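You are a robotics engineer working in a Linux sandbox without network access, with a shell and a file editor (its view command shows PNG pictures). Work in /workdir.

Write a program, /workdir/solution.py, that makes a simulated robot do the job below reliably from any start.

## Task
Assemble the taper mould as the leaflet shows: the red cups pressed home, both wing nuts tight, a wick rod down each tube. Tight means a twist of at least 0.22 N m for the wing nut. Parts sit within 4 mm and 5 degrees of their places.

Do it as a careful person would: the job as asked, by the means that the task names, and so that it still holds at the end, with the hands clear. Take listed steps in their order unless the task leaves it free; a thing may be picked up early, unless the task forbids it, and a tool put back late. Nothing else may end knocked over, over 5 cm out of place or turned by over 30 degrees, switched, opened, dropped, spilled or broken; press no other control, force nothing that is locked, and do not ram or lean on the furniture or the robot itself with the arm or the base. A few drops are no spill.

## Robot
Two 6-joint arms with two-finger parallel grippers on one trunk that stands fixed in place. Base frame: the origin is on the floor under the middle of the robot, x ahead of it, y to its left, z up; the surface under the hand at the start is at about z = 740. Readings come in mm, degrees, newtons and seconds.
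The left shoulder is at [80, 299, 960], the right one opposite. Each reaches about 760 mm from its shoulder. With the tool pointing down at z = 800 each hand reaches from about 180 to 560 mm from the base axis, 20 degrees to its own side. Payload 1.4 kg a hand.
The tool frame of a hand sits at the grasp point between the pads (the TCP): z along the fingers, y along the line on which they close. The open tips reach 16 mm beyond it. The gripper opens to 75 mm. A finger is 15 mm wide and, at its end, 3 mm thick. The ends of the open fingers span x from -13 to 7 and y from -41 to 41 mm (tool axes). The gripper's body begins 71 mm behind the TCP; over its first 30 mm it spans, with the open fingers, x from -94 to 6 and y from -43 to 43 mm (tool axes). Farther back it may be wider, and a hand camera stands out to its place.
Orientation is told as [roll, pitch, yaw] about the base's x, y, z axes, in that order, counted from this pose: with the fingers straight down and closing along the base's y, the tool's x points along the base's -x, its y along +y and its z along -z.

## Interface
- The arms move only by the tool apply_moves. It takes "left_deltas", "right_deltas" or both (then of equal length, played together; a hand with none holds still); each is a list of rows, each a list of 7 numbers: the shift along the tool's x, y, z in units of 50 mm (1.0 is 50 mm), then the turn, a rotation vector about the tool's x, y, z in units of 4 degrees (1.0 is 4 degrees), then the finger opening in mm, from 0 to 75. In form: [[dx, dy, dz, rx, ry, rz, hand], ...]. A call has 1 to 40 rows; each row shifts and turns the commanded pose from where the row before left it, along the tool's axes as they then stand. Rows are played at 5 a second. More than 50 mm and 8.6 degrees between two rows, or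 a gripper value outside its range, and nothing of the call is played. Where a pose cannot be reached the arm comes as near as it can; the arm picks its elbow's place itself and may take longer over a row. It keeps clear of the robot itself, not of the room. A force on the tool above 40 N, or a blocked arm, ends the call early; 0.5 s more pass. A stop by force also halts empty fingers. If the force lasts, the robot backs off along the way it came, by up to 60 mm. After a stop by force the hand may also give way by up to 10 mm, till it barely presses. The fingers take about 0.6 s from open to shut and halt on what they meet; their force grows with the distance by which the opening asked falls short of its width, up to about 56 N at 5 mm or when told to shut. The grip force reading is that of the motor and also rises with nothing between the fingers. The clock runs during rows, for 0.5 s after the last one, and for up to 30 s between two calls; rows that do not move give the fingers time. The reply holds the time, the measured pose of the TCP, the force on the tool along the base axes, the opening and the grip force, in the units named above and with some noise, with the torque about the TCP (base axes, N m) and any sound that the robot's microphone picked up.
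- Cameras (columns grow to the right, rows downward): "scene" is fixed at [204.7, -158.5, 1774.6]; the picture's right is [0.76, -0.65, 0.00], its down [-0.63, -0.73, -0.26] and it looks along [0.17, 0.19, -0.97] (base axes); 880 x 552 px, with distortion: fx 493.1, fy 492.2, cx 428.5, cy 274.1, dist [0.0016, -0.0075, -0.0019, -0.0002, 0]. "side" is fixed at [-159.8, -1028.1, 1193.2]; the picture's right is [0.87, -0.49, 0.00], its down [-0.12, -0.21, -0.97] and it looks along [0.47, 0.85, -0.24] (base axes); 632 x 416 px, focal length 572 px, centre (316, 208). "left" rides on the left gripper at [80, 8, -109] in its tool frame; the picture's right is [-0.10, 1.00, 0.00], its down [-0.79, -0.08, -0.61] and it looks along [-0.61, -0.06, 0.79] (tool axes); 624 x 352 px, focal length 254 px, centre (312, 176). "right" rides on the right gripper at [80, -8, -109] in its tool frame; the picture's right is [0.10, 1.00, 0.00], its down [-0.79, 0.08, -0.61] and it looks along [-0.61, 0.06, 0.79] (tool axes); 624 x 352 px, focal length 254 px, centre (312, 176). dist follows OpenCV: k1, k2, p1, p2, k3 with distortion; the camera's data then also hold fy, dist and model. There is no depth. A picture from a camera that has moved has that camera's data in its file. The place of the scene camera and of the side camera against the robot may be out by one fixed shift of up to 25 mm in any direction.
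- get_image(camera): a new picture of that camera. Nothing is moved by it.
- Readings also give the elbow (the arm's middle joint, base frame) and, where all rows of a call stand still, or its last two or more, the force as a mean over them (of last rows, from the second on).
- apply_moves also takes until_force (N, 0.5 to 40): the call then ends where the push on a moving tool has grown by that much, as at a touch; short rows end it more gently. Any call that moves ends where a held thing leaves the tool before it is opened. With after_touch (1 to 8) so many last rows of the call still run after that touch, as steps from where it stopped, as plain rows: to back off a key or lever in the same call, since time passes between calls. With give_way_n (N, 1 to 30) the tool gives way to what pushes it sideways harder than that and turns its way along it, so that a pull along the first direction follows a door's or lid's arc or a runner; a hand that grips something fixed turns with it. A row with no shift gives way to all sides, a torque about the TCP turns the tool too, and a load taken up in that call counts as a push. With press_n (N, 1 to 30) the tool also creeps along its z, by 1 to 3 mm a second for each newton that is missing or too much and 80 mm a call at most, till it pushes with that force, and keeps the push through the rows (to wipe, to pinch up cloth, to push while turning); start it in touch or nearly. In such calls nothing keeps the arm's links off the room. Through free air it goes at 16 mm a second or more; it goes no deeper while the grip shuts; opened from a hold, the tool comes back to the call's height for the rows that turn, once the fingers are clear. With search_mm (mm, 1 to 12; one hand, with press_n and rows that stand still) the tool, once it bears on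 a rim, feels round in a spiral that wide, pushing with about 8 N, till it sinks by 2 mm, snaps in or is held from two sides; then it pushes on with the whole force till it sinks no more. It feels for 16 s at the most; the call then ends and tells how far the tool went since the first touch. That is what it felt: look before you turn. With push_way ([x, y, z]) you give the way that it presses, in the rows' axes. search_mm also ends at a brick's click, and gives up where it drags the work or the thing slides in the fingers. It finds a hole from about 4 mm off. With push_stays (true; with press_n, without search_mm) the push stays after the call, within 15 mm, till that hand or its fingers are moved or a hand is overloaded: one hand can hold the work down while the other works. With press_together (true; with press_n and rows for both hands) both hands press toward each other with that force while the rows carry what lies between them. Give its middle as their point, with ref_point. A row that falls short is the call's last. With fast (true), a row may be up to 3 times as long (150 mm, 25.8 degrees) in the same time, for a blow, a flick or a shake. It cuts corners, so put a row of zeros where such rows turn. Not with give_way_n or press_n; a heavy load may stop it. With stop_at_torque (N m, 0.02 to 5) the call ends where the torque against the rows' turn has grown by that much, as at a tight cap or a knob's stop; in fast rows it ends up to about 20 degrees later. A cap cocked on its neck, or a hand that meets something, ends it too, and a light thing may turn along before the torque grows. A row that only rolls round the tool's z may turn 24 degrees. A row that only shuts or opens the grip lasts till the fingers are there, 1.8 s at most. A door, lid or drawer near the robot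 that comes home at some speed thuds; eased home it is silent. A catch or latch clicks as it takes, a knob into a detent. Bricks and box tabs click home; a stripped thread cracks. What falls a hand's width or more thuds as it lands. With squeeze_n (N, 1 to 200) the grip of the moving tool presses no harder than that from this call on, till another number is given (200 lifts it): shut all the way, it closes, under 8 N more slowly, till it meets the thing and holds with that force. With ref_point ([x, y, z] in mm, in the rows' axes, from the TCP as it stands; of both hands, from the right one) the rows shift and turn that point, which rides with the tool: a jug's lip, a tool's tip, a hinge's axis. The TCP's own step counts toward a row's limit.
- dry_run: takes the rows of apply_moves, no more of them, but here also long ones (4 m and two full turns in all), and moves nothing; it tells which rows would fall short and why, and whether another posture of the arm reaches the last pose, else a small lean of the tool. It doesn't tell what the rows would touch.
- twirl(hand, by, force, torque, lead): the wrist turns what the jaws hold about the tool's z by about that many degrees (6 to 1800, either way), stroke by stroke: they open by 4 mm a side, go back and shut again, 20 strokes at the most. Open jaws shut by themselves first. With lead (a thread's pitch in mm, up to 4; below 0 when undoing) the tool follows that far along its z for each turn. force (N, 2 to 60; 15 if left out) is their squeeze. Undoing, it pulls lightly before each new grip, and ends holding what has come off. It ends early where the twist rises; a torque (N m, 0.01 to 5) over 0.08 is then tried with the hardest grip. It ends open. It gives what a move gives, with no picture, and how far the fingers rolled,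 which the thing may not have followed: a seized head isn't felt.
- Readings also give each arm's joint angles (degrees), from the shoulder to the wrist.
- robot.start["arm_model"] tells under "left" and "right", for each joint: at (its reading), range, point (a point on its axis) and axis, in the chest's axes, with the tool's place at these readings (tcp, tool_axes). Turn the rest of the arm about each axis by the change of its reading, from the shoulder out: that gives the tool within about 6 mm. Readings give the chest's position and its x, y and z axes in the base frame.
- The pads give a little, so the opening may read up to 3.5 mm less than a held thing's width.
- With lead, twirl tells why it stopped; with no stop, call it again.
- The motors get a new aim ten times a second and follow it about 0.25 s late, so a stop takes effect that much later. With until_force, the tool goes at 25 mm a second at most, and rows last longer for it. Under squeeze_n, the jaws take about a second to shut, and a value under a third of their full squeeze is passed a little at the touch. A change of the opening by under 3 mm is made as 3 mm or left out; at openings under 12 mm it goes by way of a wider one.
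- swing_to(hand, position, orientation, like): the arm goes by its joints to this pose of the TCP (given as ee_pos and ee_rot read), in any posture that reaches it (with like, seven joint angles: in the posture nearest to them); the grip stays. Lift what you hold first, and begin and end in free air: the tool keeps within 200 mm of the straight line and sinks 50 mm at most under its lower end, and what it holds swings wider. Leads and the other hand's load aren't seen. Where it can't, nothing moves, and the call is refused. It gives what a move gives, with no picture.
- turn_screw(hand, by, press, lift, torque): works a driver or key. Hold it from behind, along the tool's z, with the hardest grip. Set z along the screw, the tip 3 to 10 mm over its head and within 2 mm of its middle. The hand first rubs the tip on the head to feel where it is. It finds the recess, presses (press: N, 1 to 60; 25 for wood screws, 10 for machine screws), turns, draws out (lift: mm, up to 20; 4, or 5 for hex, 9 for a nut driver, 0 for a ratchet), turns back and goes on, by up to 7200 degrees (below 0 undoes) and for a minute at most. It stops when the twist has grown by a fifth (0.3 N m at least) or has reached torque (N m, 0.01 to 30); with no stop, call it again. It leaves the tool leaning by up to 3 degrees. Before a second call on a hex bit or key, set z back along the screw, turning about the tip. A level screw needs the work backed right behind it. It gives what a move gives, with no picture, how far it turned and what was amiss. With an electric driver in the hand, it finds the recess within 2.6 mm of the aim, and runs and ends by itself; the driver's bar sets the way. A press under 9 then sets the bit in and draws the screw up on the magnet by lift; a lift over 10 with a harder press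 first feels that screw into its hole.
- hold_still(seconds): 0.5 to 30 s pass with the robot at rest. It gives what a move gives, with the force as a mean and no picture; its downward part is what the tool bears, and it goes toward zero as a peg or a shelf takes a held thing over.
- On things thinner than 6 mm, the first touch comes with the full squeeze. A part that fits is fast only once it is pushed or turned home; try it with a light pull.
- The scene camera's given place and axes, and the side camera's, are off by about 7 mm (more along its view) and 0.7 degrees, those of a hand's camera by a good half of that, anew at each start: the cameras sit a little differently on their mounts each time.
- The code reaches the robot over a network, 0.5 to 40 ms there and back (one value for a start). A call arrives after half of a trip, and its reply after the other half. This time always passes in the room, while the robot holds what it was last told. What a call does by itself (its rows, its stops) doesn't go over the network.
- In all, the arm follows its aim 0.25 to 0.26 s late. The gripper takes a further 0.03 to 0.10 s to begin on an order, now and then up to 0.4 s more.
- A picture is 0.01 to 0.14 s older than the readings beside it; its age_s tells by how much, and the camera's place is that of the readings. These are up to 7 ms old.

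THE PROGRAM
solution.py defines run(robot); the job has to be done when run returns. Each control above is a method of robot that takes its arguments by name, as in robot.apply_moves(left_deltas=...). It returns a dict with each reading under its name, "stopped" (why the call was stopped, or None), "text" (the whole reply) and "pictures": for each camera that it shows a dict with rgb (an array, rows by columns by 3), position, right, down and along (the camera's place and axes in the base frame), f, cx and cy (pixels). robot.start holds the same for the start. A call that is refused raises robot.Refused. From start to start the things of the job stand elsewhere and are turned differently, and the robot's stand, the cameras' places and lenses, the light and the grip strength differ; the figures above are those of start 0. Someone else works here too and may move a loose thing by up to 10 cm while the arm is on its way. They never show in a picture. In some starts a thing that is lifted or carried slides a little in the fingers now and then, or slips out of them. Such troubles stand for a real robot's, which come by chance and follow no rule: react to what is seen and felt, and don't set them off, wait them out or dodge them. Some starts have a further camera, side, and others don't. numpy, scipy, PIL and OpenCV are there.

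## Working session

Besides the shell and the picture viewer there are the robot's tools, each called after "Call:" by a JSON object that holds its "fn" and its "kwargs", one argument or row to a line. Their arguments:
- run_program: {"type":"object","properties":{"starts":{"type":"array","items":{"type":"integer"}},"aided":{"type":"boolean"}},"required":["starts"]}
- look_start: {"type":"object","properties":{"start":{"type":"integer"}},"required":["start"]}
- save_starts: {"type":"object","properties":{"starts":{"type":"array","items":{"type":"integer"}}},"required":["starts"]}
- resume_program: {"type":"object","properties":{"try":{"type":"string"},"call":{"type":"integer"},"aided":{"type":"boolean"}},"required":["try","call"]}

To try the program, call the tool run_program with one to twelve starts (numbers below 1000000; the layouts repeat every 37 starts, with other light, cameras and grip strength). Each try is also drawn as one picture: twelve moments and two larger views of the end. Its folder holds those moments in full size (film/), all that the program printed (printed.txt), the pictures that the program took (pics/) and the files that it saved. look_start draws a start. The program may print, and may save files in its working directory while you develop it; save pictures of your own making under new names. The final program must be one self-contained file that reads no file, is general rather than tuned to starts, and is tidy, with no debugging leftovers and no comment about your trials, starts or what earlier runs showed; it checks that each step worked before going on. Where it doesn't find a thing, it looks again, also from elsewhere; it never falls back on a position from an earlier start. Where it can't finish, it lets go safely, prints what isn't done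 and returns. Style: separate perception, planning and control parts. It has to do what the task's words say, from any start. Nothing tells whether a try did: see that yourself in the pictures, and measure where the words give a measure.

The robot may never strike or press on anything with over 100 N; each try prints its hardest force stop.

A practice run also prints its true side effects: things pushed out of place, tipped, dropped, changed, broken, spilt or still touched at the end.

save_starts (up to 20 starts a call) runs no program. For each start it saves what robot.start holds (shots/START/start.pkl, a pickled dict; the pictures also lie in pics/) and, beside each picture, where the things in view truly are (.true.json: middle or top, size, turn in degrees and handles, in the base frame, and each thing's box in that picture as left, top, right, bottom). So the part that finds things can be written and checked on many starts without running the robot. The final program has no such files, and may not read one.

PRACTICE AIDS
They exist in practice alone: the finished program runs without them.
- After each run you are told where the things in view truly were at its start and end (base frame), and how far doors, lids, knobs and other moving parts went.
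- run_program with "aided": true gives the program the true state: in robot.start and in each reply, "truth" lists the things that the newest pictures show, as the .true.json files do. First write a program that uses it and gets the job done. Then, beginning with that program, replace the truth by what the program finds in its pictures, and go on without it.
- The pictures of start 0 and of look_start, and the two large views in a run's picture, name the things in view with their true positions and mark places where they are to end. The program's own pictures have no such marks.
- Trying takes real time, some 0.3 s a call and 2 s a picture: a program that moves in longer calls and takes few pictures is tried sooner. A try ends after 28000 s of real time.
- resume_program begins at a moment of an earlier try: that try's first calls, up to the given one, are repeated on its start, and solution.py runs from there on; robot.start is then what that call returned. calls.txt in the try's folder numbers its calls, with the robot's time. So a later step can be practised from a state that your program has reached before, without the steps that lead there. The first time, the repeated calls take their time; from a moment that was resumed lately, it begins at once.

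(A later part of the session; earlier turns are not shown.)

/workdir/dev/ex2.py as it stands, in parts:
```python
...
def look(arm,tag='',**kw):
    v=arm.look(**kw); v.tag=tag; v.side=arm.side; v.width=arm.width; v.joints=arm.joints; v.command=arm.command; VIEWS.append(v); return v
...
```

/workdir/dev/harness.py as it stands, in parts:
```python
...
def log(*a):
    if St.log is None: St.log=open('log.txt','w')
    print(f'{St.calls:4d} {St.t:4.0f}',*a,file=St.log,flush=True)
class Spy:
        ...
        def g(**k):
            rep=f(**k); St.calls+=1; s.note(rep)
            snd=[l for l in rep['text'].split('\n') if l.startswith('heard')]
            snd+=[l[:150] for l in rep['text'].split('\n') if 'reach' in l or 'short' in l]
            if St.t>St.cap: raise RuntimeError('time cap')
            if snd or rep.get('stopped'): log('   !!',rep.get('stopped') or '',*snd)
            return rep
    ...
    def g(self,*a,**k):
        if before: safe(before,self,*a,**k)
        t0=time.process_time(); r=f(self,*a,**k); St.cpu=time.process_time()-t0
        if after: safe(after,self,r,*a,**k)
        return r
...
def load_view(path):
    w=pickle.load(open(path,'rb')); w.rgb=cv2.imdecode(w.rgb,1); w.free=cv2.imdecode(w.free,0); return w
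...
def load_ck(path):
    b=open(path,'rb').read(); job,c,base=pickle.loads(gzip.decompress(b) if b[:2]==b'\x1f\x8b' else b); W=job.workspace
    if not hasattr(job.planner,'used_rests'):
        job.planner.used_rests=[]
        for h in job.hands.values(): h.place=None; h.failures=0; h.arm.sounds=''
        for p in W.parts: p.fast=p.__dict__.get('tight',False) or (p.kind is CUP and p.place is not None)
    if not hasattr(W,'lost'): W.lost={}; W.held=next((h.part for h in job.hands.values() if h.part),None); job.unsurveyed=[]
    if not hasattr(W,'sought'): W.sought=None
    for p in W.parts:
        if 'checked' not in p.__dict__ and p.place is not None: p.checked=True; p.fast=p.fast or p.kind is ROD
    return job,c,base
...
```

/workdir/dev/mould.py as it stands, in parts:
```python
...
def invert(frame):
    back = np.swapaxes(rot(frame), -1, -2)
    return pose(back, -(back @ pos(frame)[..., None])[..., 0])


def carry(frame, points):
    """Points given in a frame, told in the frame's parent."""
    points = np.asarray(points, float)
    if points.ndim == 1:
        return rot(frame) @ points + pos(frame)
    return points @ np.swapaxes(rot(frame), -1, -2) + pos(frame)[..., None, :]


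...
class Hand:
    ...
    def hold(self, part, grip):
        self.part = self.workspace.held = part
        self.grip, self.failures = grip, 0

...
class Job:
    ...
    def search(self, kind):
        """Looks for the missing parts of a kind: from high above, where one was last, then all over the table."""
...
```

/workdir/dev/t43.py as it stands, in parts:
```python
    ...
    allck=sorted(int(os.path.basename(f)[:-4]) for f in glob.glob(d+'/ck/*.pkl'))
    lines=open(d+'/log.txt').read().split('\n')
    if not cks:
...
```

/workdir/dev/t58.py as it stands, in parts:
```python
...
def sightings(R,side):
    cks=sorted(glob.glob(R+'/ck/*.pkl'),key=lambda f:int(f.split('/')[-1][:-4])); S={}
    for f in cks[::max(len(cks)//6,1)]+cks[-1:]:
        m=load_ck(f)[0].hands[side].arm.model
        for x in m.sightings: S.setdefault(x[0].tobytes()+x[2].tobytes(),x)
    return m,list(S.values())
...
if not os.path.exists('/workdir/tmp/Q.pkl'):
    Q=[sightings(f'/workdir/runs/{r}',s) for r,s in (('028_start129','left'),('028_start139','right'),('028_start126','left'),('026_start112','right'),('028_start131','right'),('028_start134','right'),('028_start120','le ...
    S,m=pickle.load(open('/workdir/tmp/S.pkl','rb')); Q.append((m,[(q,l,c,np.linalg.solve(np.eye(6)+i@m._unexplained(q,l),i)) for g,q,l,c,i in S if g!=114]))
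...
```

View /workdir/tmp/a.png

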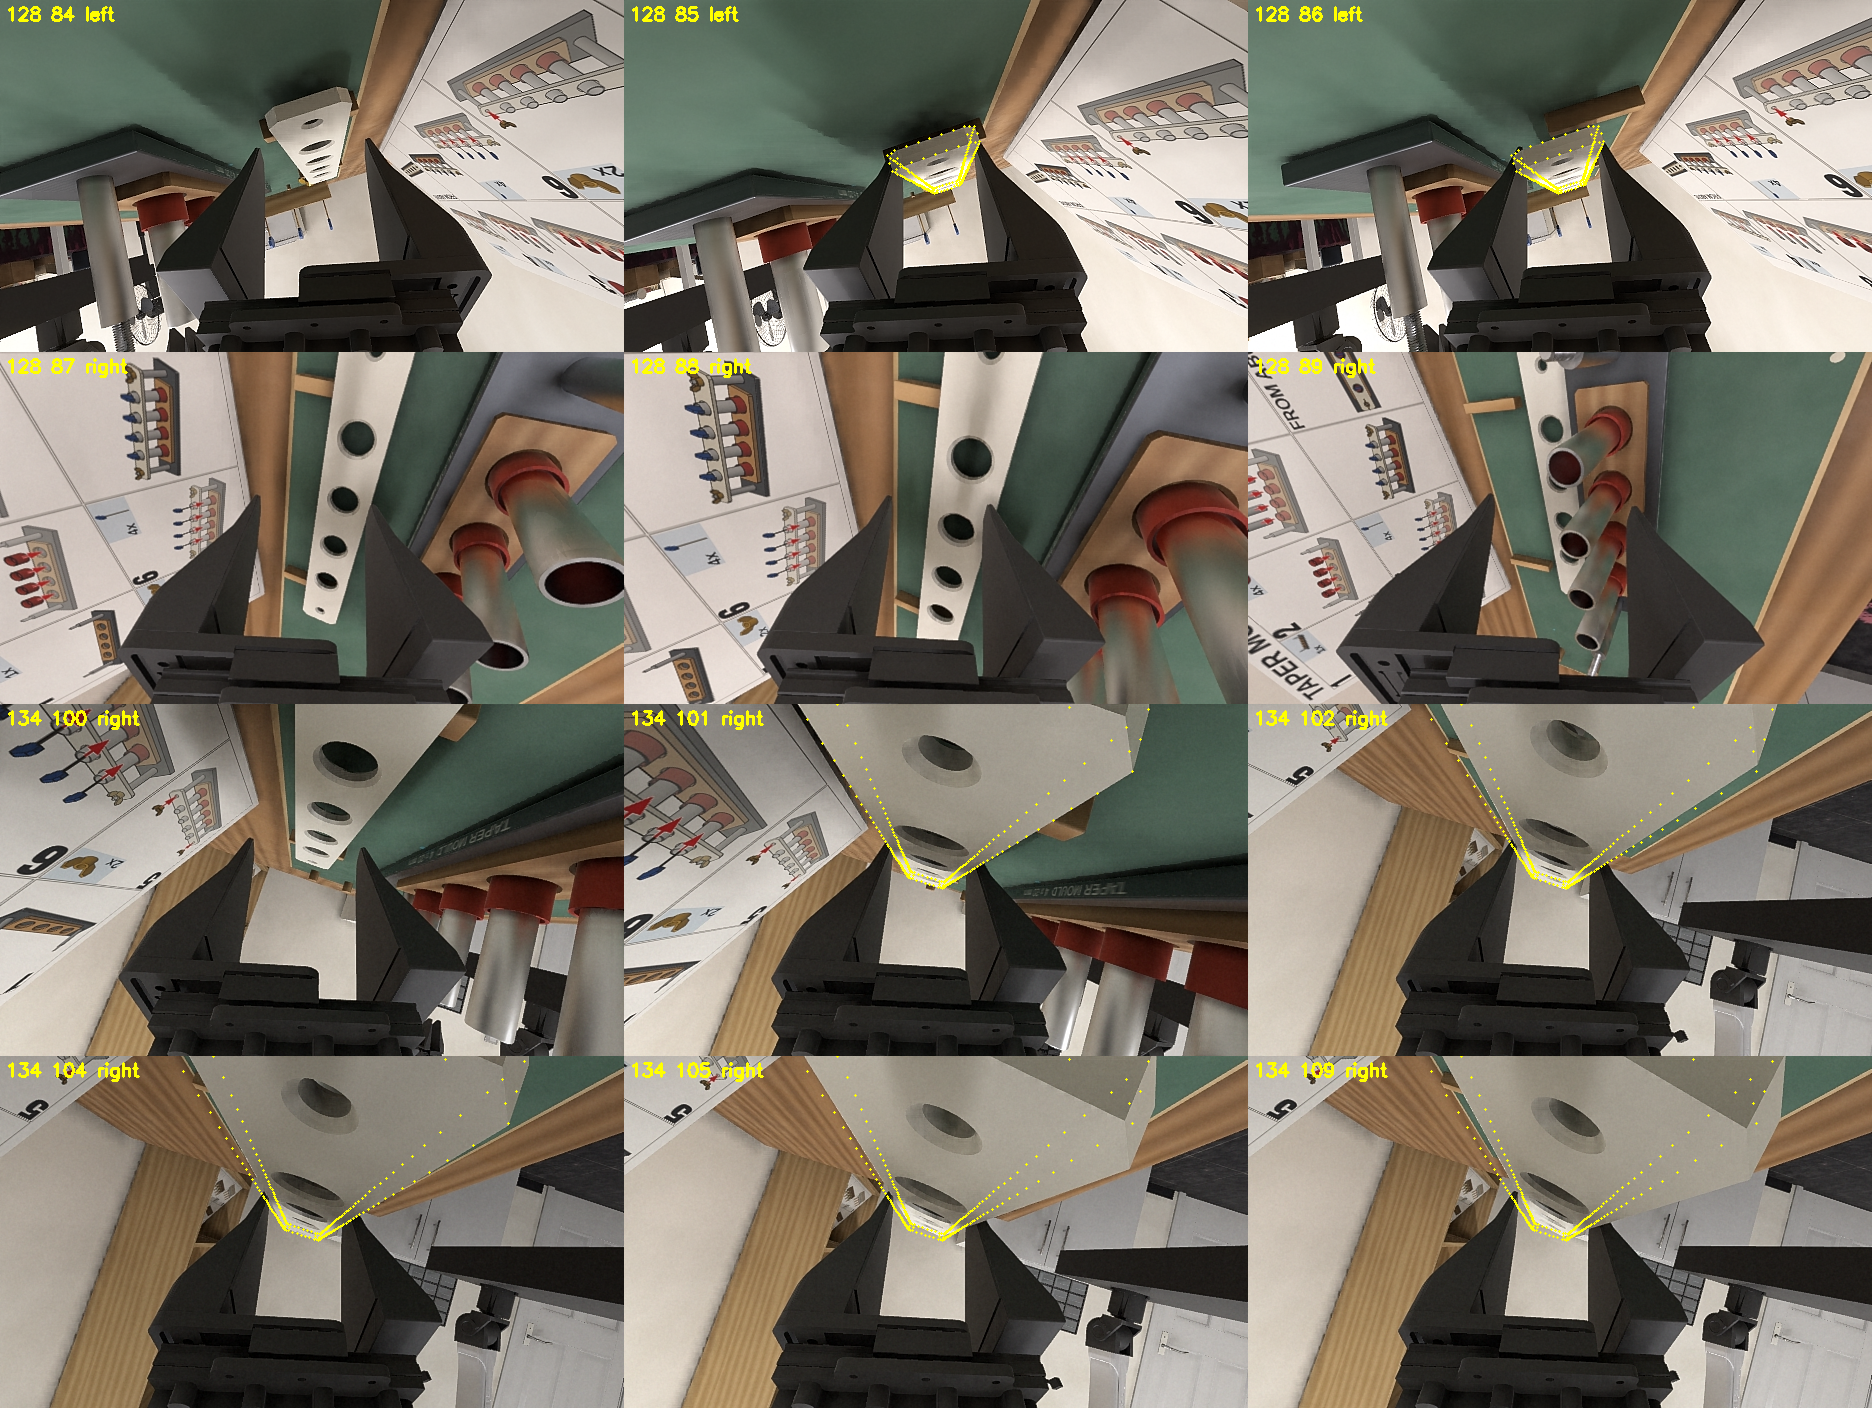

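```bash
cd /workdir/dev; cat > t59.py <<'EOF'
import sys,glob,re
from harness import *
for R in sorted(glob.glob('/workdir/runs/'+sys.argv[1])):
    L=open(R+'/log.txt').read().split('\n'); idx=[i for i,l in enumerate(L) if re.search('TAKE \w+ plate',l)]
    if not idx: continue
    cks=sorted(glob.glob(R+'/ck/*.pkl'),key=lambda f:int(f.split('/')[-1][:-4]))
    base=pickle.loads(gzip.decompress(open(cks[0],'rb').read()))[2] if open(cks[0],'rb').read(2)==b'\x1f\x8b' else None
    out=[]
    for i in idx:
        j=next((k for k in range(i+1,len(L)) if 'TAKE' in L[k]),len(L)); seg=L[i:j]
        looks=[l for l in seg if 'held plate' in l]; sunk=next((re.search(r'sunk (\[.*?\])',l).group(1) for l in seg if 'sunk' in l),'')
        s=L[i].split('TAKE ')[1][0]+re.search(r' cost \S+',L[i]).group(0)[5:]+' sunk'+re.sub(' +',' ',sunk)
        if looks:
            v=load_view(f"{R}/views/{int(re.search(r'look(\d+)',looks[0]).group(1)):03d}.pkl"); g=v.hold[1]
            s+=f' at {g[0,3]:.0f} skew {np.degrees(np.arcsin(g[2,1])):.0f} tilt {np.degrees(np.arcsin(g[0,2])):.0f} z{carry(invert(g),(g[0,3],0,0))[2]:.0f} tt '+','.join(m.group(1) for l in looks for m in [re.search(r'ttilt (\d+)',l)] if m)
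        s+=f" stirs {sum('stirred' in l for l in seg)} int {sum('INTERR' in l for l in seg)}"; out.append(s)
    print(R[-12:].replace('start',''),None if base is None else base[:2].round(),' || '.join(out))
EOF
OMP_NUM_THREADS=1 python3 t59.py '02[5-8]*' 2>&1 | grep -v Warn; grep -n "LAST_RESORT =" src/*.py; sed -n 50,111p src/h_clearance.py
```

```text
  L=open(R+'/log.txt').read().split('\n'); idx=[i for i,l in enumerate(L) if re.search('TAKE \w+ plate',l)]
025_111 [460.  30.] l 5.1 sunk[2.3 0.9 3.2] at -6 skew 14 tilt 22 z5 tt 0,2,1,0,0 stirs 1 int 0
025_112 [510.  30.] l 19.1 sunk[ 0.2 -2. 4.9] at -36 skew 14 tilt 45 z5 tt 0,3 stirs 0 int 0 || l 4.9 sunk[ 2.4 -1.4 4.6] at -3 skew 14 tilt 23 z6 tt 0,1,1,1,0 stirs 3 int 0
025_113 [460. -20.] r 5.0 sunk[1.8 0.7 5.4] at -3 skew -14 tilt 22 z8 tt 0,1,1,0,0 stirs 1 int 0
025_114 [510. -20.] r 26.0 sunk[1.7 0.4 2.4] at 121 skew 14 tilt -14 z11 tt 0,3,2,2,1 stirs 7 int 0
025_117 [ 510. -120.] r 6.3 sunk[ 2.2 -1.5 5.3] at -5 skew -14 tilt 30 z6 tt 0,2,1,0,1 stirs 2 int 0
025_119 [460. -20.] r 4.8 sunk[1.4 1.1 2.9] at -3 skew -14 tilt 23 z6 tt 0,2,1,0,0 stirs 3 int 0
025_127 [460.  30.] l 4.7 sunk[ 2.2 -2. 3.2] at -3 skew 14 tilt 23 z5 tt 0,2,1,0,1 stirs 3 int 0
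025_145 [510.  80.] l 19.2 sunk[1.1 0.2 3.7] at -36 skew 14 tilt 38 z5 tt 0,2 stirs 0 int 0 || l 4.9 sunk[ 2.9 -1.4 4.6] at -3 skew 14 tilt 22 z7 tt 0,5,5,4,5 stirs 3 int 0
025_146 [460. -20.] r 5.2 sunk[0.5 1.2 2.5] at -3 skew -14 tilt 23 z6 tt 0,2,1,1,1 stirs 1 int 0
026_112 [510.  30.] r 19.1 sunk[-1.1 1.2 3.2] at -65 skew -14 tilt 45 z4 tt 0,3 stirs 0 int 0 || l 5.1 sunk[ 2.3 -0.7 3.1] at -4 skew 14 tilt 22 z8 tt 0,1,1,0,1 stirs 1 int 0
026_113 [460. -20.] r 5.0 sunk[0.7 0.6 3.1] at -4 skew -14 tilt 23 z8 tt 0,2,1,1,1 stirs 2 int 0
026_114 [510. -20.] r 26.1 sunk[1.4 3. 1.1] at 119 skew 14 tilt -13 z13 tt 0,2,2,2,4 stirs 1 int 0
026_115 [510. -20.] r 19.6 sunk[6.8 3.4 4.4] at -34 skew -15 tilt 45 z3 tt 0,1,1,1,0 stirs 0 int 0
026_116 [ 460. -120.] r 4.9 sunk[ 0.8 -0.1 2.2] at -4 skew -14 tilt 15 z6 tt 0,1,1,0,0 stirs 1 int 0
026_118 [510.  80.] l 18.0 sunk[ 2.6 -1.4 3.5] at 62 skew -14 tilt -16 z9 tt 1,2 stirs 0 int 0 || l 4.9 sunk[ 1.9 -0.2 2.7] at -6 skew 14 tilt 23 z6 tt 0,2,1,0,1 stirs 3 int 0
026_119 [460. -20.] r 4.8 sunk[ 0.8 -1.1 3.4] at -5 skew -14 tilt 23 z7 tt 0,2,1,0,0 stirs 2 int 0
026_124 [510. -20.] r 20.2 sunk[1.1 1. 7.2] stirs 0 int 1 || l 20.7 sunk[ 1.5 -1.5 6.2] at 121 skew -14 tilt -23 z12 tt 0,2 stirs 0 int 0 || r 5.6 sunk[2.6 0.9 3.3] at -5 skew -14 tilt 31 z5 tt 0,1,1,1,1 stirs 2 int 0
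026_135 [510.  80.] l 18.4 sunk[1.4 0.5 2.6] at 62 skew -14 tilt -16 z8 tt 0,2 stirs 0 int 0 || l 4.9 sunk[ 1.4 -0.3 3. ] at -5 skew 14 tilt 22 z6 tt 0,2,1,1,0 stirs 2 int 0
026_136 [410. -70.] r 1.7 sunk[2.8 1.1 4. ] at -4 skew 0 tilt 15 z0 tt 0,1,1,1,0 stirs 1 int 0
026_143 [510. -70.] r 17.6 sunk[ 0.3 -0.8 3.2] at 33 skew 14 tilt -15 z12 tt 0,2 stirs 0 int 0 || r 4.8 sunk[2.3 2.2 3.8] at -2 skew -14 tilt 15 z7 tt 0,2,1,1,1 stirs 1 int 0
026_144 [510.  30.] r 20.8 sunk[1.3 1.6 4.1] at -125 skew -14 tilt 38 z4 tt 0,3 stirs 0 int 0 || l 5.6 sunk[ 2.6 -0.9 2.9] at -7 skew 14 tilt 30 z5 tt 0,2,1,1,0 stirs 4 int 0
Traceback (most recent call last):
  File "/workdir/dev/t59.py", line 4, in <module>
    L=open(R+'/log.txt').read().split('\n'); idx=[i for i,l in enumerate(L) if re.search('TAKE \w+ plate',l)]
      ~~~~^^^^^^^^^^^^^^
FileNotFoundError: [Errno 2] No such file or directory: '/workdir/runs/027_start115/log.txt'
src/h_clearance.py:10:LAST_RESORT = 30.0  # the cost of going below a safe gap or a safe bend of the elbow
HAND_BALLS = hand_balls()


def arm_balls(model, joints, opening, load=np.zeros((0, 3))):
    """Balls that fill the hand, the wrist and the forearm at these joint readings, with a load's points."""
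    points, axes, tool = chain(joints + model.joint_errors(joints, 0.0))
    hand = HAND_BALLS[:, :3] + np.asarray(opening)[..., None, None] / 2 * HAND_BALLS[:, 4:] * EY
    elbow, pitch, lean = points[..., 2, :], points[..., 3, :], points[..., 4, :]
    links = [lean, lean + 60 * axes[..., 4, :], pitch, 0.75 * pitch + 0.25 * elbow, 0.5 * pitch + 0.5 * elbow]
    centres = np.concatenate([carry(tool, hand), np.stack(links, -2), carry(tool, load)], -2)
    radii = np.r_[HAND_BALLS[:, 3], 40, 40, 42, 36, 36, np.zeros(len(load))]
    return np.concatenate([carry(model.shoulder(), centres), radii[:, None] + 0 * centres[..., :1]], -1)


def strain(model, joints):
    """A cost for postures near the ends of the arm's reach; infinite beyond them."""
    both = np.stack([joints, joints + model.joint_errors(joints, 0.0)])
    margin = np.minimum(both - JOINT_LOW, JOINT_HIGH - both).min((0, -1))
    margin, bend = np.minimum(margin - 3 * DEG, 70 * DEG - abs(joints[..., 4])), joints[..., 2] + np.pi / 2
    costs = np.maximum(1 - np.minimum(margin, bend - SAFE_BEND) / (12 * DEG), 0) ** 2 + LAST_RESORT * (bend < SAFE_BEND)
    return np.where((margin > 0) & (bend > LEAST_BEND), costs, np.inf)


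def crowding(gaps):
    costs = 2 * np.maximum((GOOD_GAP - gaps) / (GOOD_GAP - SAFE_GAP), 0) ** 2 + LAST_RESORT * (gaps < SAFE_GAP)
    return np.where(gaps > LEAST_GAP, costs, np.inf)


def slant(tools):
    return angle_between(axis_of(tools), -EZ)


def raised(joints, heights):
    """The joints with the hand so much higher, or as near to that as the arm gets."""
    tools = shifted(forward(joints), heights[..., None] * EZ)
    for _ in range(3):
        lifted, stretch = inverse(tools)
        lack = np.maximum((UPPER_ARM + FOREARM) * (1 - np.cos(SAFE_BEND / 2)) - stretch, 0)
        tools = shifted(tools, -1.1 * lack[..., None] * heading(lifted[..., 0]))
    lifted = np.clip(inverse(tools)[0], JOINT_LOW + 2 * DEG, JOINT_HIGH - 2 * DEG)
    lifted[..., 4:] = joints[..., 4:]
    return lifted


def upper_hull(heights):
    """The lowest arch that passes over all these evenly spaced heights."""
    first, last, between = np.ix_(*[np.arange(len(heights))] * 3)
    chords = heights[first] + (heights[last] - heights[first]) * (between - first) / np.maximum(last - first, 1)
    return np.where((first <= between) & (between <= last), chords, 0).max((0, 1))


def route(model, start, goal, opening, load, obstacles):
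    """Joint readings that lead from one posture to another in an arch over everything."""
    count = int(np.clip(abs(goal - start).max() / (2.5 * DEG), 3, 48))
    direct, heights = np.linspace(start, goal, count), np.arange(0, 260, 12.0)
    postures = raised(direct[:, None] + 0 * heights[:, None], heights + 0 * direct[:, :1])
    gaps = obstacles.gaps(arm_balls(model, postures, opening, load))
    tight = gaps < np.minimum(TRAVEL_GAP, gaps.max(1, keepdims=True))
    needed = np.minimum((tight * (heights + heights[1])).max(1), heights[-1])
    arch = upper_hull(np.maximum(needed, np.maximum(np.r_[needed[1:], 0], np.r_[0, needed[:-1]])))
    climb, sink = np.arange(0, arch[0], 10), np.arange(0, arch[-1], 10)[::-1]
    return raised(direct[np.r_[0 * climb, np.arange(count), 0 * sink - 1].astype(int)], np.r_[climb, arch, sink])[1:]
```

```bash
cd /workdir/dev; cat src/f_parts.py
```

```text
# ======================================================================================================
# Perception: the parts
# ======================================================================================================

WORK_AREA, SEARCH_AREA = np.array([(-250, -480), (250, 480)]), np.array([(-290, -600), (350, 600)])
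LEAFLET = corners((-2, -210, 0), (4, 210, 297))
TUBE_RIM, CUP_BORE = 11.1, 13.3
WIRE = np.outer(np.arange(-18, -102, -3.0), EZ)


def mat_colour(view):
    """The mat's log colour in this view; None if too little of it shows."""
    points, signs = colour_marks()
    points = points[(signs > 0) & view.shows(points)]
    return np.median(np.log(view.sample(view.rgb, view.project(points)) + 12.0), 0) if len(points) > 25 else None


def likeness(view, colour):
    """For each pixel, from -50 to 100, how well it, set against the mat, has the colour of a kind of part."""
    if not view.likenesses:
        tints = cv2.GaussianBlur(np.log(view.rgb + np.float32(12)), (0, 0), 0.7) - np.float32(view.mat_colour)
        red, yellow, light = tints[..., 0] - tints[..., 1], tints[..., 1] - tints[..., 2], tints[..., 2]
        metal = np.min([(light - 0.25) / 2, 0.34 - red, 0.05 - yellow, 0.3 + yellow], 0)
        brass = np.minimum(yellow - 0.33, 0.75 - red)
        margins = {RED: red - 0.66, BRASS: brass, BLUE: -0.3 - yellow, BRIGHT: metal,
                   MIRROR: np.min([0.42 - red, 0.11 - yellow, 0.3 + yellow], 0)}
        view.likenesses = {key: np.clip(margin * 1500, -50, 100).astype(np.int8) for key, margin in margins.items()}
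    return view.likenesses[colour]


def find_leaflet(view):
    """The leaflet that leans behind the board, as a list of pieces."""
    x, y, yaw = grid(np.arange(175, 280, 5.0), np.arange(-200, 201, 8.0), np.arange(-16, 17, 4) * DEG)
    frames = pose(about(EZ, yaw) @ about(EY, 25 * DEG), np.c_[x, y, np.full(len(x), TABLE_TOP)])
    along, up = grid(np.r_[-230, -218, np.linspace(-202, 202, 13), 218, 230], [-20, -8, 8, 20, 50, 80])
    points = carry(frames, np.c_[np.minimum(up, 0), along, np.maximum(up, 0)])
    signs = np.where((abs(along) < 210) & (up > 0), 1, -1)
    scores = (view.sample(likeness(view, BRIGHT), view.project(points)) > 0) * view.shows(points) @ signs
    return [carry(frames[scores.argmax()], LEAFLET)] if scores.max() > 0.3 * (signs > 0).sum() else []


def ground(points):
    """The height of what a part would lie on at these points."""
    height = np.full(points.shape[:-1], TABLE_TOP, np.float32)
    x, y = points[..., 0], points[..., 1]
    for low, high in bounds([BOARD, BASE, BLOCK, RACK] + RESTS):
        if x.max() > low[0] and x.min() < high[0] and y.max() > low[1] and y.min() < high[1]:
            inset = np.minimum(np.minimum(x - low[0], high[0] - x), np.minimum(y - low[1], high[1] - y))
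            height = np.maximum(height, np.minimum(high[2], low[2] + 40 * (inset - 1.5)))
    return height


def lowered(kind, frames):
    """The poses, raised or lowered till the part touches the ground."""
    points = carry(frames, kind.wires)
    return shifted(frames, (ground(points) - points[..., 2]).max(-1)[..., None] * EZ)


def level_around(kind, middle):
    ring = middle + (kind.radius + 4) * heading(np.arange(12) * np.pi / 6)
    return np.ptp(ground(np.r_[ring, (ring + middle) / 2])) < 1


class Patch:
    """The part of a picture round a place, in coarse cells, for trying many poses of a part at once."""

    def __init__(self, view, kind, middle, screens):
        self.view, self.kind = view, kind
        self.side = 2 * int((1.2 * kind.radius + 10) / kind.grain)
        self.cell = kind.grain * view.scale(middle)
        self.origin = view.project(middle) - self.cell * self.side / 2
        pixels = self.origin + self.cell * (np.stack(grid(*[np.arange(self.side)] * 2), 1) + 0.5)
        points = pos(view.camera) + view.ray(pixels) * view.depth(middle)
        near = screens[(screens[:, 0] < points.max(0) + 250).all(1) & (screens[:, 1] > points.min(0) - 250).all(1)]
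        self.open = (view.shows_pixels(pixels) & ~view.behind(points, near)).astype(np.float32)
        values = view.sample(likeness(view, MIRROR if kind is TUBE else kind.colour), pixels) / np.float32(100)
        if kind is TUBE:
            light = np.log(view.sample(view.rgb, pixels)[:, 2] + np.float32(12)).reshape(self.side, -1)
            ridge = cv2.morphologyEx(light, cv2.MORPH_TOPHAT, cv2.getStructuringElement(cv2.MORPH_ELLIPSE, (13, 13)))
            values = np.clip(np.minimum(values, 8 * (ridge.ravel() - 0.2)), -0.5, 1)
        self.values = values * self.open
        self.weight = np.clip(self.cell / 2, 0.2, 2)

    def covered(self, frames, points):
        to_camera = (invert(self.view.camera) @ frames).astype(np.float32)
        seen = carry(to_camera, points)
        shift = self.view.centre - self.origin + self.view.lens_shift_at(self.origin)
        cells = (seen[..., :2] / np.maximum(seen[..., 2:], 1) * np.float32(self.view.focal / self.cell)
                 + np.float32(shift / self.cell))
        cells = np.clip(cells, 0, self.side - 1).astype(np.int32)
        covered = np.zeros((len(frames), self.side ** 2), np.float32)
        covered[np.arange(len(frames))[:, None], cells[..., 0] * self.side + cells[..., 1]] = 1
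        return covered

    def scores(self, frames):
        batches = np.array_split(frames, len(frames) // 100 + 1)
        return np.concatenate([self.covered(batch, self.kind.skin) @ self.values for batch in batches])

    def evidence(self, frame):
        """The share of the part that is in sight, and the share of that which has the part's colour."""
        covered = self.covered(frame[None], self.kind.skin)[0]
        inner, outer = (cv2.dilate(covered.reshape(self.side, -1), np.ones((n, n))).ravel() for n in (5, 9))
        filled, spilt = (cells @ (self.values > 0.34) / max(cells @ self.open, 1) for cells in (covered, outer - inner))
        return covered @ self.open / covered.sum(), filled - spilt * (2 if self.kind is TUBE else 0.5)


def rim_evidence(view, centres, screens=None, axes=np.eye(3)):
    """For tube rims at these centres: the share in sight, and how well a thin bright ring shows there."""
    spokes = heading(np.arange(16) * np.pi / 8) @ axes.T
    light = view.cue(BRIGHT)
    rings = [centres[:, None] + radius * spokes for radius in (TUBE_RIM, TUBE_RIM - 4, TUBE_RIM + 4)]
    rim, inner, outer = (cv2.remap(light, view.project(ring).astype(np.float32), None, cv2.INTER_LINEAR)
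                         for ring in rings)
    seen = view.shows(rings[0]) & view.shows(rings[2]) & (unit(pos(view.camera) - rings[0]) @ axes[:, 2] > 0.5)
    if screens is not None:
        seen &= ~view.behind(rings[0].reshape(-1, 3), screens).reshape(seen.shape)
    ridge = np.clip((rim - np.maximum(inner, outer)) / 0.2, -0.5, 1)
    ridge[view.sample(likeness(view, RED), view.project(rings[0])) > 0] = 0
    return seen.mean(1), 1.2 * (ridge * seen).sum(1) / np.maximum(seen.sum(1), 1)


def wire_evidence(view, frames):
    """For poses of a rod: how many mm of its wire are in sight, and along how many a thin brass line shows."""
    points, brass = carry(frames, WIRE), view.cue(BRASS, 0.7)
    pixels, scales = view.project(points), view.scale(points)
    steps = np.gradient(pixels, axis=-2)
    across = unit(steps[..., ::-1] * (1, -1) + 1e-9) * (2 * scales + 2)[..., None]
    left, middle, right = (view.sample(brass, pixels + side * across) for side in (-1, 0, 1))
    lengths = norm(steps) / scales * view.shows(points)
    return lengths.sum(-1), (lengths * np.clip((middle - np.maximum(left, right)) / 0.15, 0, 1)).sum(-1)


def standing_tubes(view):
    """Poses at which a view shows the rim of a tube that stands on the mat, the clearest first."""
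    top = MAT_TOP + 82
    light = view.cue(BRIGHT)
    ridges = (cv2.morphologyEx(light, cv2.MORPH_TOPHAT, np.ones((3 + 2 * int(2 * view.scale(top * EZ)),) * 2)) > 0.15)
    x, y = grid(np.arange(-170, 190, 1.5), np.arange(-400, 400, 1.5))
    floor, shape = np.c_[x, y, np.full(len(x), top)], (len(np.unique(x)), -1)
    marked = (view.sample(ridges, view.project(floor)) & view.shows(floor)).reshape(shape).astype(np.float32)
    ring = (abs(norm(np.stack(np.mgrid[-9:10, -9:10], -1)) * 1.5 - TUBE_RIM) < 1.0).astype(np.float32)
    votes = cv2.filter2D(marked, -1, ring / ring.sum()).ravel()
    centres = floor[np.argsort(-votes)[:min(4000, (votes > 0.25).sum())]]
    frames = []
    if len(centres):
        share, quality = rim_evidence(view, centres)
        quality = quality * (share > 0.75)
        while quality.max() > 0.5 and len(frames) < 8:
            best = centres[quality.argmax()]
            frames.append(pose(position=best - 41 * EZ))
            quality[norm(centres - best) < 20] = 0
    return frames


def racked_rod(x, yaw=np.pi / 2):
    return pose(about(EZ, yaw), (x, RACK[:, 1].mean(), MAT_TOP - ROD.vertices[:, 2].min()))


def resting_plate():
    return pose(about(EZ, np.pi / 2), np.concatenate(RESTS).mean(0) * (1, 0, 0) + (RESTS[0][:, 2].max() + 4) * EZ)


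def standing_rods(view):
    """The poses that suit a view best for rods in the holes of the rack."""
    frames = []
    for x in RACK_HOLES:
        turned = racked_rod(x, np.arange(0, 180, 10) * DEG)
        if view.shows(pos(turned[0])):
            frames.append(turned[Patch(view, ROD, pos(turned[0]), FIXED_SCREENS).scores(turned).argmax()])
    return frames


def stands(part, kind):
    return part.kind is kind and part.tilt < 25 * DEG


def evidence(view, part, screens):
    """How much of a part a view should show, and how well it does show it there (both from 0 to 1)."""
    if view.depth(part.middle) < 50 or norm(view.project(part.middle) - view.centre) > norm(view.size):
        return 0.0, 0.0
    findings = [] if stands(part, TUBE) else [Patch(view, part.kind, part.middle, screens).evidence(part.frame)]
    if part.kind is TUBE:
        end = part.frame @ pose(about(EX, np.pi * (axis_of(part.frame) @ (pos(view.camera) - part.middle) < 0)))
        x, y = grid(*[np.arange(-2, 2.1, 1.0)] * 2)
        share, quality = rim_evidence(view, carry(end, np.c_[x, y, np.full(len(x), 41)]), screens, rot(end))
        findings.append((share.mean(), quality.max()))
    return max(findings, key=lambda finding: finding[1] * (finding[0] > 0.5))


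def blobs(view, kind, known, area):
    """The middle pixels of the patches of a kind's colour that no known piece explains, the largest first."""
    mask = view.paint(((likeness(view, kind.colour) > 0) & (view.free > 0)).astype(np.uint8), known, 0, 2)
    if view.scale(MAT_TOP * EZ + pos(view.camera) * (1, 1, 0)) > 0.8:
        mask = cv2.morphologyEx(mask, cv2.MORPH_OPEN, np.ones((3, 3)))
    _, _, stats, pixels = cv2.connectedComponentsWithStats(mask)
    places = view.at_height(pixels, MAT_TOP + 10)
    sizes = stats[:, cv2.CC_STAT_AREA] / view.scale(places) ** 2 / (len(kind.skin) * (0.7 * kind.grain) ** 2 / 4)
    inside = ((places[:, :2] > area[0]) & (places[:, :2] < area[1])).all(1)
    order = [i for i in np.argsort(-np.minimum(sizes, 1)) if i and inside[i] and 0.12 < sizes[i] < 6]
    return pixels[order[:8]]


def attitudes(kind, rests, any_way):
    """Orientations to try for a part: as it rests on level ground, or leaning in any way."""
    yaws = about(EZ, np.arange(0, 360, 15 if kind is not PLATE else 5) * DEG)
    resting = np.concatenate([yaws @ swing(up, EZ) for up in rests])
    if not any_way:
        return resting
    yaw, tilt, spin = grid(np.arange(0, 360, 24) * DEG, np.arange(25, 160, 22) * DEG,
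                           np.arange(0, 1 if kind.round else 180, 22.5) * DEG)
    return np.r_[resting, about(EZ, yaw) @ about(EX, tilt) @ about(EZ, spin)]


def nearest_rest(kind, frames):
    """For each pose, the direction that would point up if the part settled, in the board's frame."""
    ups = rot(frames)[..., 2, :]
    rests = np.r_[kind.rests, np.array(kind.rests) * (-1, -1, 1 if kind in (NUT, ROD) else -1)]
    rests = rests + 0 * ups[..., None, :]
    if kind.round:
        rests[..., 1, :] = unit(ups * (1, 1, 0) + 1e-6 * EX)
    nearest = np.take_along_axis(rests, (rests * ups[..., None, :]).sum(-1).argmax(-1)[..., None, None], -2)
    return (rot(frames) @ np.swapaxes(nearest, -1, -2))[..., 0]


def unrest(kind, frames):
    return angle_between(nearest_rest(kind, frames), EZ)


def levelled(kind, frame):
    middle, rotation = carry(frame, kind.middle), swing(nearest_rest(kind, frame), EZ) @ rot(frame)
    return pose(rotation, middle - rotation @ kind.middle)


def hollowness(view, frames):
    """For the end of a cup that faces the camera: how much darker it is inside its rim, and how well it shows.

    The latter is negative where that end is the one that should be closed.
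    """
    facing = (unit(pos(view.camera) - pos(frames)) * axis_of(frames)).sum(-1)
    end = 15 * np.sign(facing)[:, None, None] * axis_of(frames)[:, None]
    spokes = heading(np.arange(16) * np.pi / 8)
    rim, bore = (carry(frames, ring) + end for ring in (14.3 * spokes, np.r_[10.5 * spokes, 6 * spokes[::2]]))
    seen = (view.shows(rim) & (view.sample(likeness(view, RED), view.project(rim)) > 0)).mean(1)
    rim, bore = (np.log(view.sample(view.rgb, view.project(ring))[..., 0] + 12.0) for ring in (rim, bore))
    step = np.percentile(rim, 30, axis=1) - np.percentile(bore, 15, axis=1)
    return np.clip(step / 0.5, 0, 1), np.sign(facing) * np.clip((abs(facing) - 0.25) / 0.3, 0, 1) * seen ** 2


def onto_ray(kind, rotations, eye, ray):
    """The poses with these orientations in which a part touches the ground and has its middle on a ray."""
    frames = lowered(kind, pose(rotations, eye + ray * (MAT_TOP + 5 - eye[2]) / ray[2]))
    for _ in range(2):
        middles = carry(frames, kind.middle)
        frames = lowered(kind, shifted(frames, eye + ray * ((middles[:, 2] - eye[2]) / ray[2])[:, None] - middles))
    return frames


def search_rod(views, eye, ray, screens):
    """The pose of a fallen rod with its flag on a ray. The wire tells which way it lies or leans."""
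    def rate_wires(frames):
        findings = [wire_evidence(view, frames) for view in views]
        return sum(patch.weight * (found - 0.3 * sought) for patch, (sought, found) in zip(patches, findings))

    def rate(frames):
        scores = rate_wires(frames) + sum(patch.weight * patch.scores(frames) for patch in patches) / 2
        ends = carry(frames, ROD.body), carry(frames, WIRE)
        airborne = sum((points[..., 2] - ground(points)).min(-1) for points in ends)
        return scores - abs(scores) * 0.02 * np.clip(airborne - 3, 0, 10)

    def rods(yaw, tilt, spin):
        return onto_ray(ROD, about(EZ, yaw * DEG) @ about(EX, tilt * DEG) @ about(EZ, spin * DEG), eye, ray)

    patches = [Patch(view, ROD, pos(rods(*np.array([[0], [90], [0]]))[0]), screens) for view in views]
    angles = np.stack(grid(np.arange(0, 360, 2.0), np.arange(66, 140, 4.0), (0, 90)))
    angles = angles[:, np.argsort(-rate_wires(rods(*angles)))[:60]]
    for steps in (grid([0], [0], range(0, 180, 30)), grid((-1, 0, 1), (-2, 0, 2), (-15, 0, 15))):
        angles = (angles[:, :, None] + np.array(steps)[:, None]).reshape(3, -1)
        angles = angles[:, np.argsort(-rate(rods(*angles)))[:12]]
    return rods(*angles)[0]


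def search_pose(kind, views, eye, ray, screens, random, rests=None):
    """The pose, on the ground and near a ray, at which a part suits the colours in the views best.

    With rests, only poses in which one of these directions of the part points up are tried.
    """
    def rate(frames):
        scores = sum(patch.weight * patch.scores(frames) for patch in patches)
        for patch in patches * (kind is CUP):
            step, shown = hollowness(patch.view, frames)
            scores += 20 * patch.weight * step * np.maximum(shown, 0) * (axis_of(frames)[:, 2] > 0.5)
        middles = carry(frames, kind.middle)
        unlikely = 0.08 * np.minimum(unrest(kind, frames) / (12 * DEG), 1) + 0.01 * (middles[:, 2] - ground(middles))
        return scores - abs(scores) * unlikely

    if kind is ROD:
        return search_rod(views, eye, ray, screens)
    rough = eye + ray * (MAT_TOP + 5 - eye[2]) / ray[2]
    any_way = rests is None and (kind is NUT or (kind is CUP and not level_around(kind, rough)))
    rests = kind.rests[kind is TUBE:] if rests is None else rests
    frames = onto_ray(kind, attitudes(kind, rests, any_way), eye, ray)
    middle = np.median(carry(frames, kind.middle), 0)
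    patches = [Patch(view, kind, middle, screens) for view in views]
    scores = rate(frames)
    for size in (1.0, 0.8, 0.6, 0.4, 0.25):
        kept = np.argsort(-scores)[:int(4 + 20 * size ** 2)]
        parents = frames[np.resize(kept, 120)]
        steps = random.normal(size=(120, 6)) * size * np.r_[4, 4, 0, np.full(3, min(10, 220 / kind.radius) * DEG)]
        steps[:, 3:5] *= any_way * (random.random((120, 1)) < 0.6)
        children = nudged(parents, steps)
        children = shifted(children, steps[:, :3] + carry(parents, kind.middle) - carry(children, kind.middle))
        children = lowered(kind, children)
        frames, scores = np.r_[frames[kept], children], np.r_[scores[kept], rate(children)]
    return frames[scores.argmax()]


def turn_top_up(part):
    """Makes the open end of a cup, or the upper end of a tube, its top."""
    votes = axis_of(part.frame)[2] + 0.1
    if part.kind is CUP:
        findings = [(*hollowness(view, part.frame[None]), view.scale(part.middle)) for view in part.views]
        seen = sum((2 * step[0] - 1) * shown[0] * scale ** 2 for step, shown, scale in findings)
        votes = 1e-3 * votes + (seen if abs(seen) > part.assurance else part.assurance)
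        part.assurance = min(abs(votes), 1.0)
    part.frame = part.frame @ pose(about(EX, np.pi * (part.kind.round and votes < 0)))


def part_edges(view, kind, frame):
    """The edges that a part with this pose shows in a view."""
    pieces = [carry(frame, piece) for piece in kind.pieces]
    end = np.sign(axis_of(frame) @ (pos(view.camera) - pos(frame)))
    upper = frame if end > 0 else frame @ pose(about(EX, np.pi))
    facing = abs(unit(pos(view.camera) - carry(upper, kind.vertices[:, 2].max() * EZ)) @ axis_of(frame)) > 0.3
    edges = [silhouette_edges(view, pieces[:kind.stout], MIRROR if kind is TUBE else kind.colour)]
    if kind is CUP and end > 0 and facing:
        edges.append(moved_edges(frame, circle_edges(15 * EZ, CUP_BORE, HOLE_IN_WOOD)))
    if kind is TUBE and facing:
        rims = np.r_[circle_edges(41 * EZ, 12, BRIGHT, 32), circle_edges(41 * EZ, 10.2, -np.array(BRIGHT), 32)]
        edges = edges * int(abs(axis_of(frame)[2]) < 0.5) + [moved_edges(upper, rims)]
    if kind is ROD and axis_of(frame)[2] < 0.9:
        edges.append(silhouette_edges(view, pieces[2:], BRASS, 5.0))
    if kind is PLATE:
        holes = [circle_edges((x, 0, 4), 13.3, DARK) for x in SOCKETS]
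        edges.append(moved_edges(upper, np.concatenate(holes)))
    return np.concatenate(edges)


def fit_part(part, starts, doubt, screens, reaches=(5, 3, 2), squash=1.0):
    """The best fit of a part to the edges in its views, of those that begin at these poses."""
    def outline(view, frame):
        edges = part_edges(view, part.kind, frame)
        edges[:, 0, 1] *= squash
        return edges[~view.behind(edges[:, 0], screens)]

    fits = [fit_pose(part.views, outline, start, doubt, reaches) for start in starts]
    return max(fits, key=lambda fit: 3 * fit.found - fit.sought)


def fit_lying_tube(part, frames, screens):
    """Shifts a lying tube from these poses, along itself and across, to where its edges suit best.

    Its colour tells little, as it mirrors what lies round it.
    """
    def best(frames, across, along):
        sides = unit(np.cross(axis_of(frames), EZ))
        starts = shifted(frames, along[:, None, None] * axis_of(frames) + across[:, None, None] * sides)
        starts = lowered(TUBE, starts.reshape(-1, 4, 4))
        return fit_part(part, starts, spread((5, 5, 0.3), (0.2, 0.2, 10)), screens, (9, 4, 2)).frame[None]

    frames = best(np.array(frames), *grid([-7, 0, 7], [-18, 0, 18]))
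    frames = best(frames, *grid([0], np.arange(-30, 31, 6)))
    return best(frames, *grid([-4, 0, 4], [-4, 0, 4]))[0]


def aligned(kind, frame, like):
    """Of the poses that look the same for a kind of part, the nearest to another."""
    if kind.round and axis_of(frame) @ axis_of(like) < 0:
        frame = frame @ pose(about(EX, np.pi))
    if kind.round:
        return pose(swing(axis_of(like), axis_of(frame)) @ rot(like), pos(frame))
    return frame @ pose(about(EZ, np.pi * (frame[:3, 0] @ like[:3, 0] < 0)))


def outline_share(view, part, screens):
    """The share of a part's outline that a view shows about where it should be."""
    fit = fit_part(Part(part.kind, part.frame, [view]), [part.frame], spread((2, 2, 0.5), (1, 1, 4)), screens)
    return fit.found / max(fit.sought, 20)


def fit_held(view, seat, kind, frame, opening):
    """The pose of a held part in the tool's frame. It is thought to be the given one, but may have slid or swung."""
    close = copy.copy(view)
    close.camera, close.free = seat, np.ones_like(view.free)
    part, screens = Part(kind, frame, [close]), bounds(finger_pieces(opening) + HAND_BODY)
    doubt, pads = spread((1.2, 0.6, 1.2), (1.0, 2.0, 1.0)), pose(position=(-1, 0, 8))
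    squash = min((opening + 1) / np.ptp(CUP.vertices[:, 1]), 1) if kind is CUP else 1
    fit = fit_part(part, [frame], doubt, screens, (6, 3, 2), squash)
    steps = np.array([0] if kind is TUBE else [-1, 0, 1])  # a tube's rim tells too little of its distance
    x, z, swung = grid(4 * steps, 5 * steps, np.arange(-3, 4) * min(250 / kind.radius, 13) * DEG)
    slid = frame @ pose(position=np.outer(np.arange(-9, 10) * kind.radius / 12, EZ))
    for starts in [slid] * kind.round + [pads @ pose(about(EY, swung), np.c_[x, 0 * x, z]) @ invert(pads) @ frame]:
        if fit.share < 0.45:
            other = fit_part(part, starts, doubt, screens, (6, 3, 2), squash)
            fit = other if other.share > 0.55 and other.found > fit.found + 15 else fit
    return fit
```

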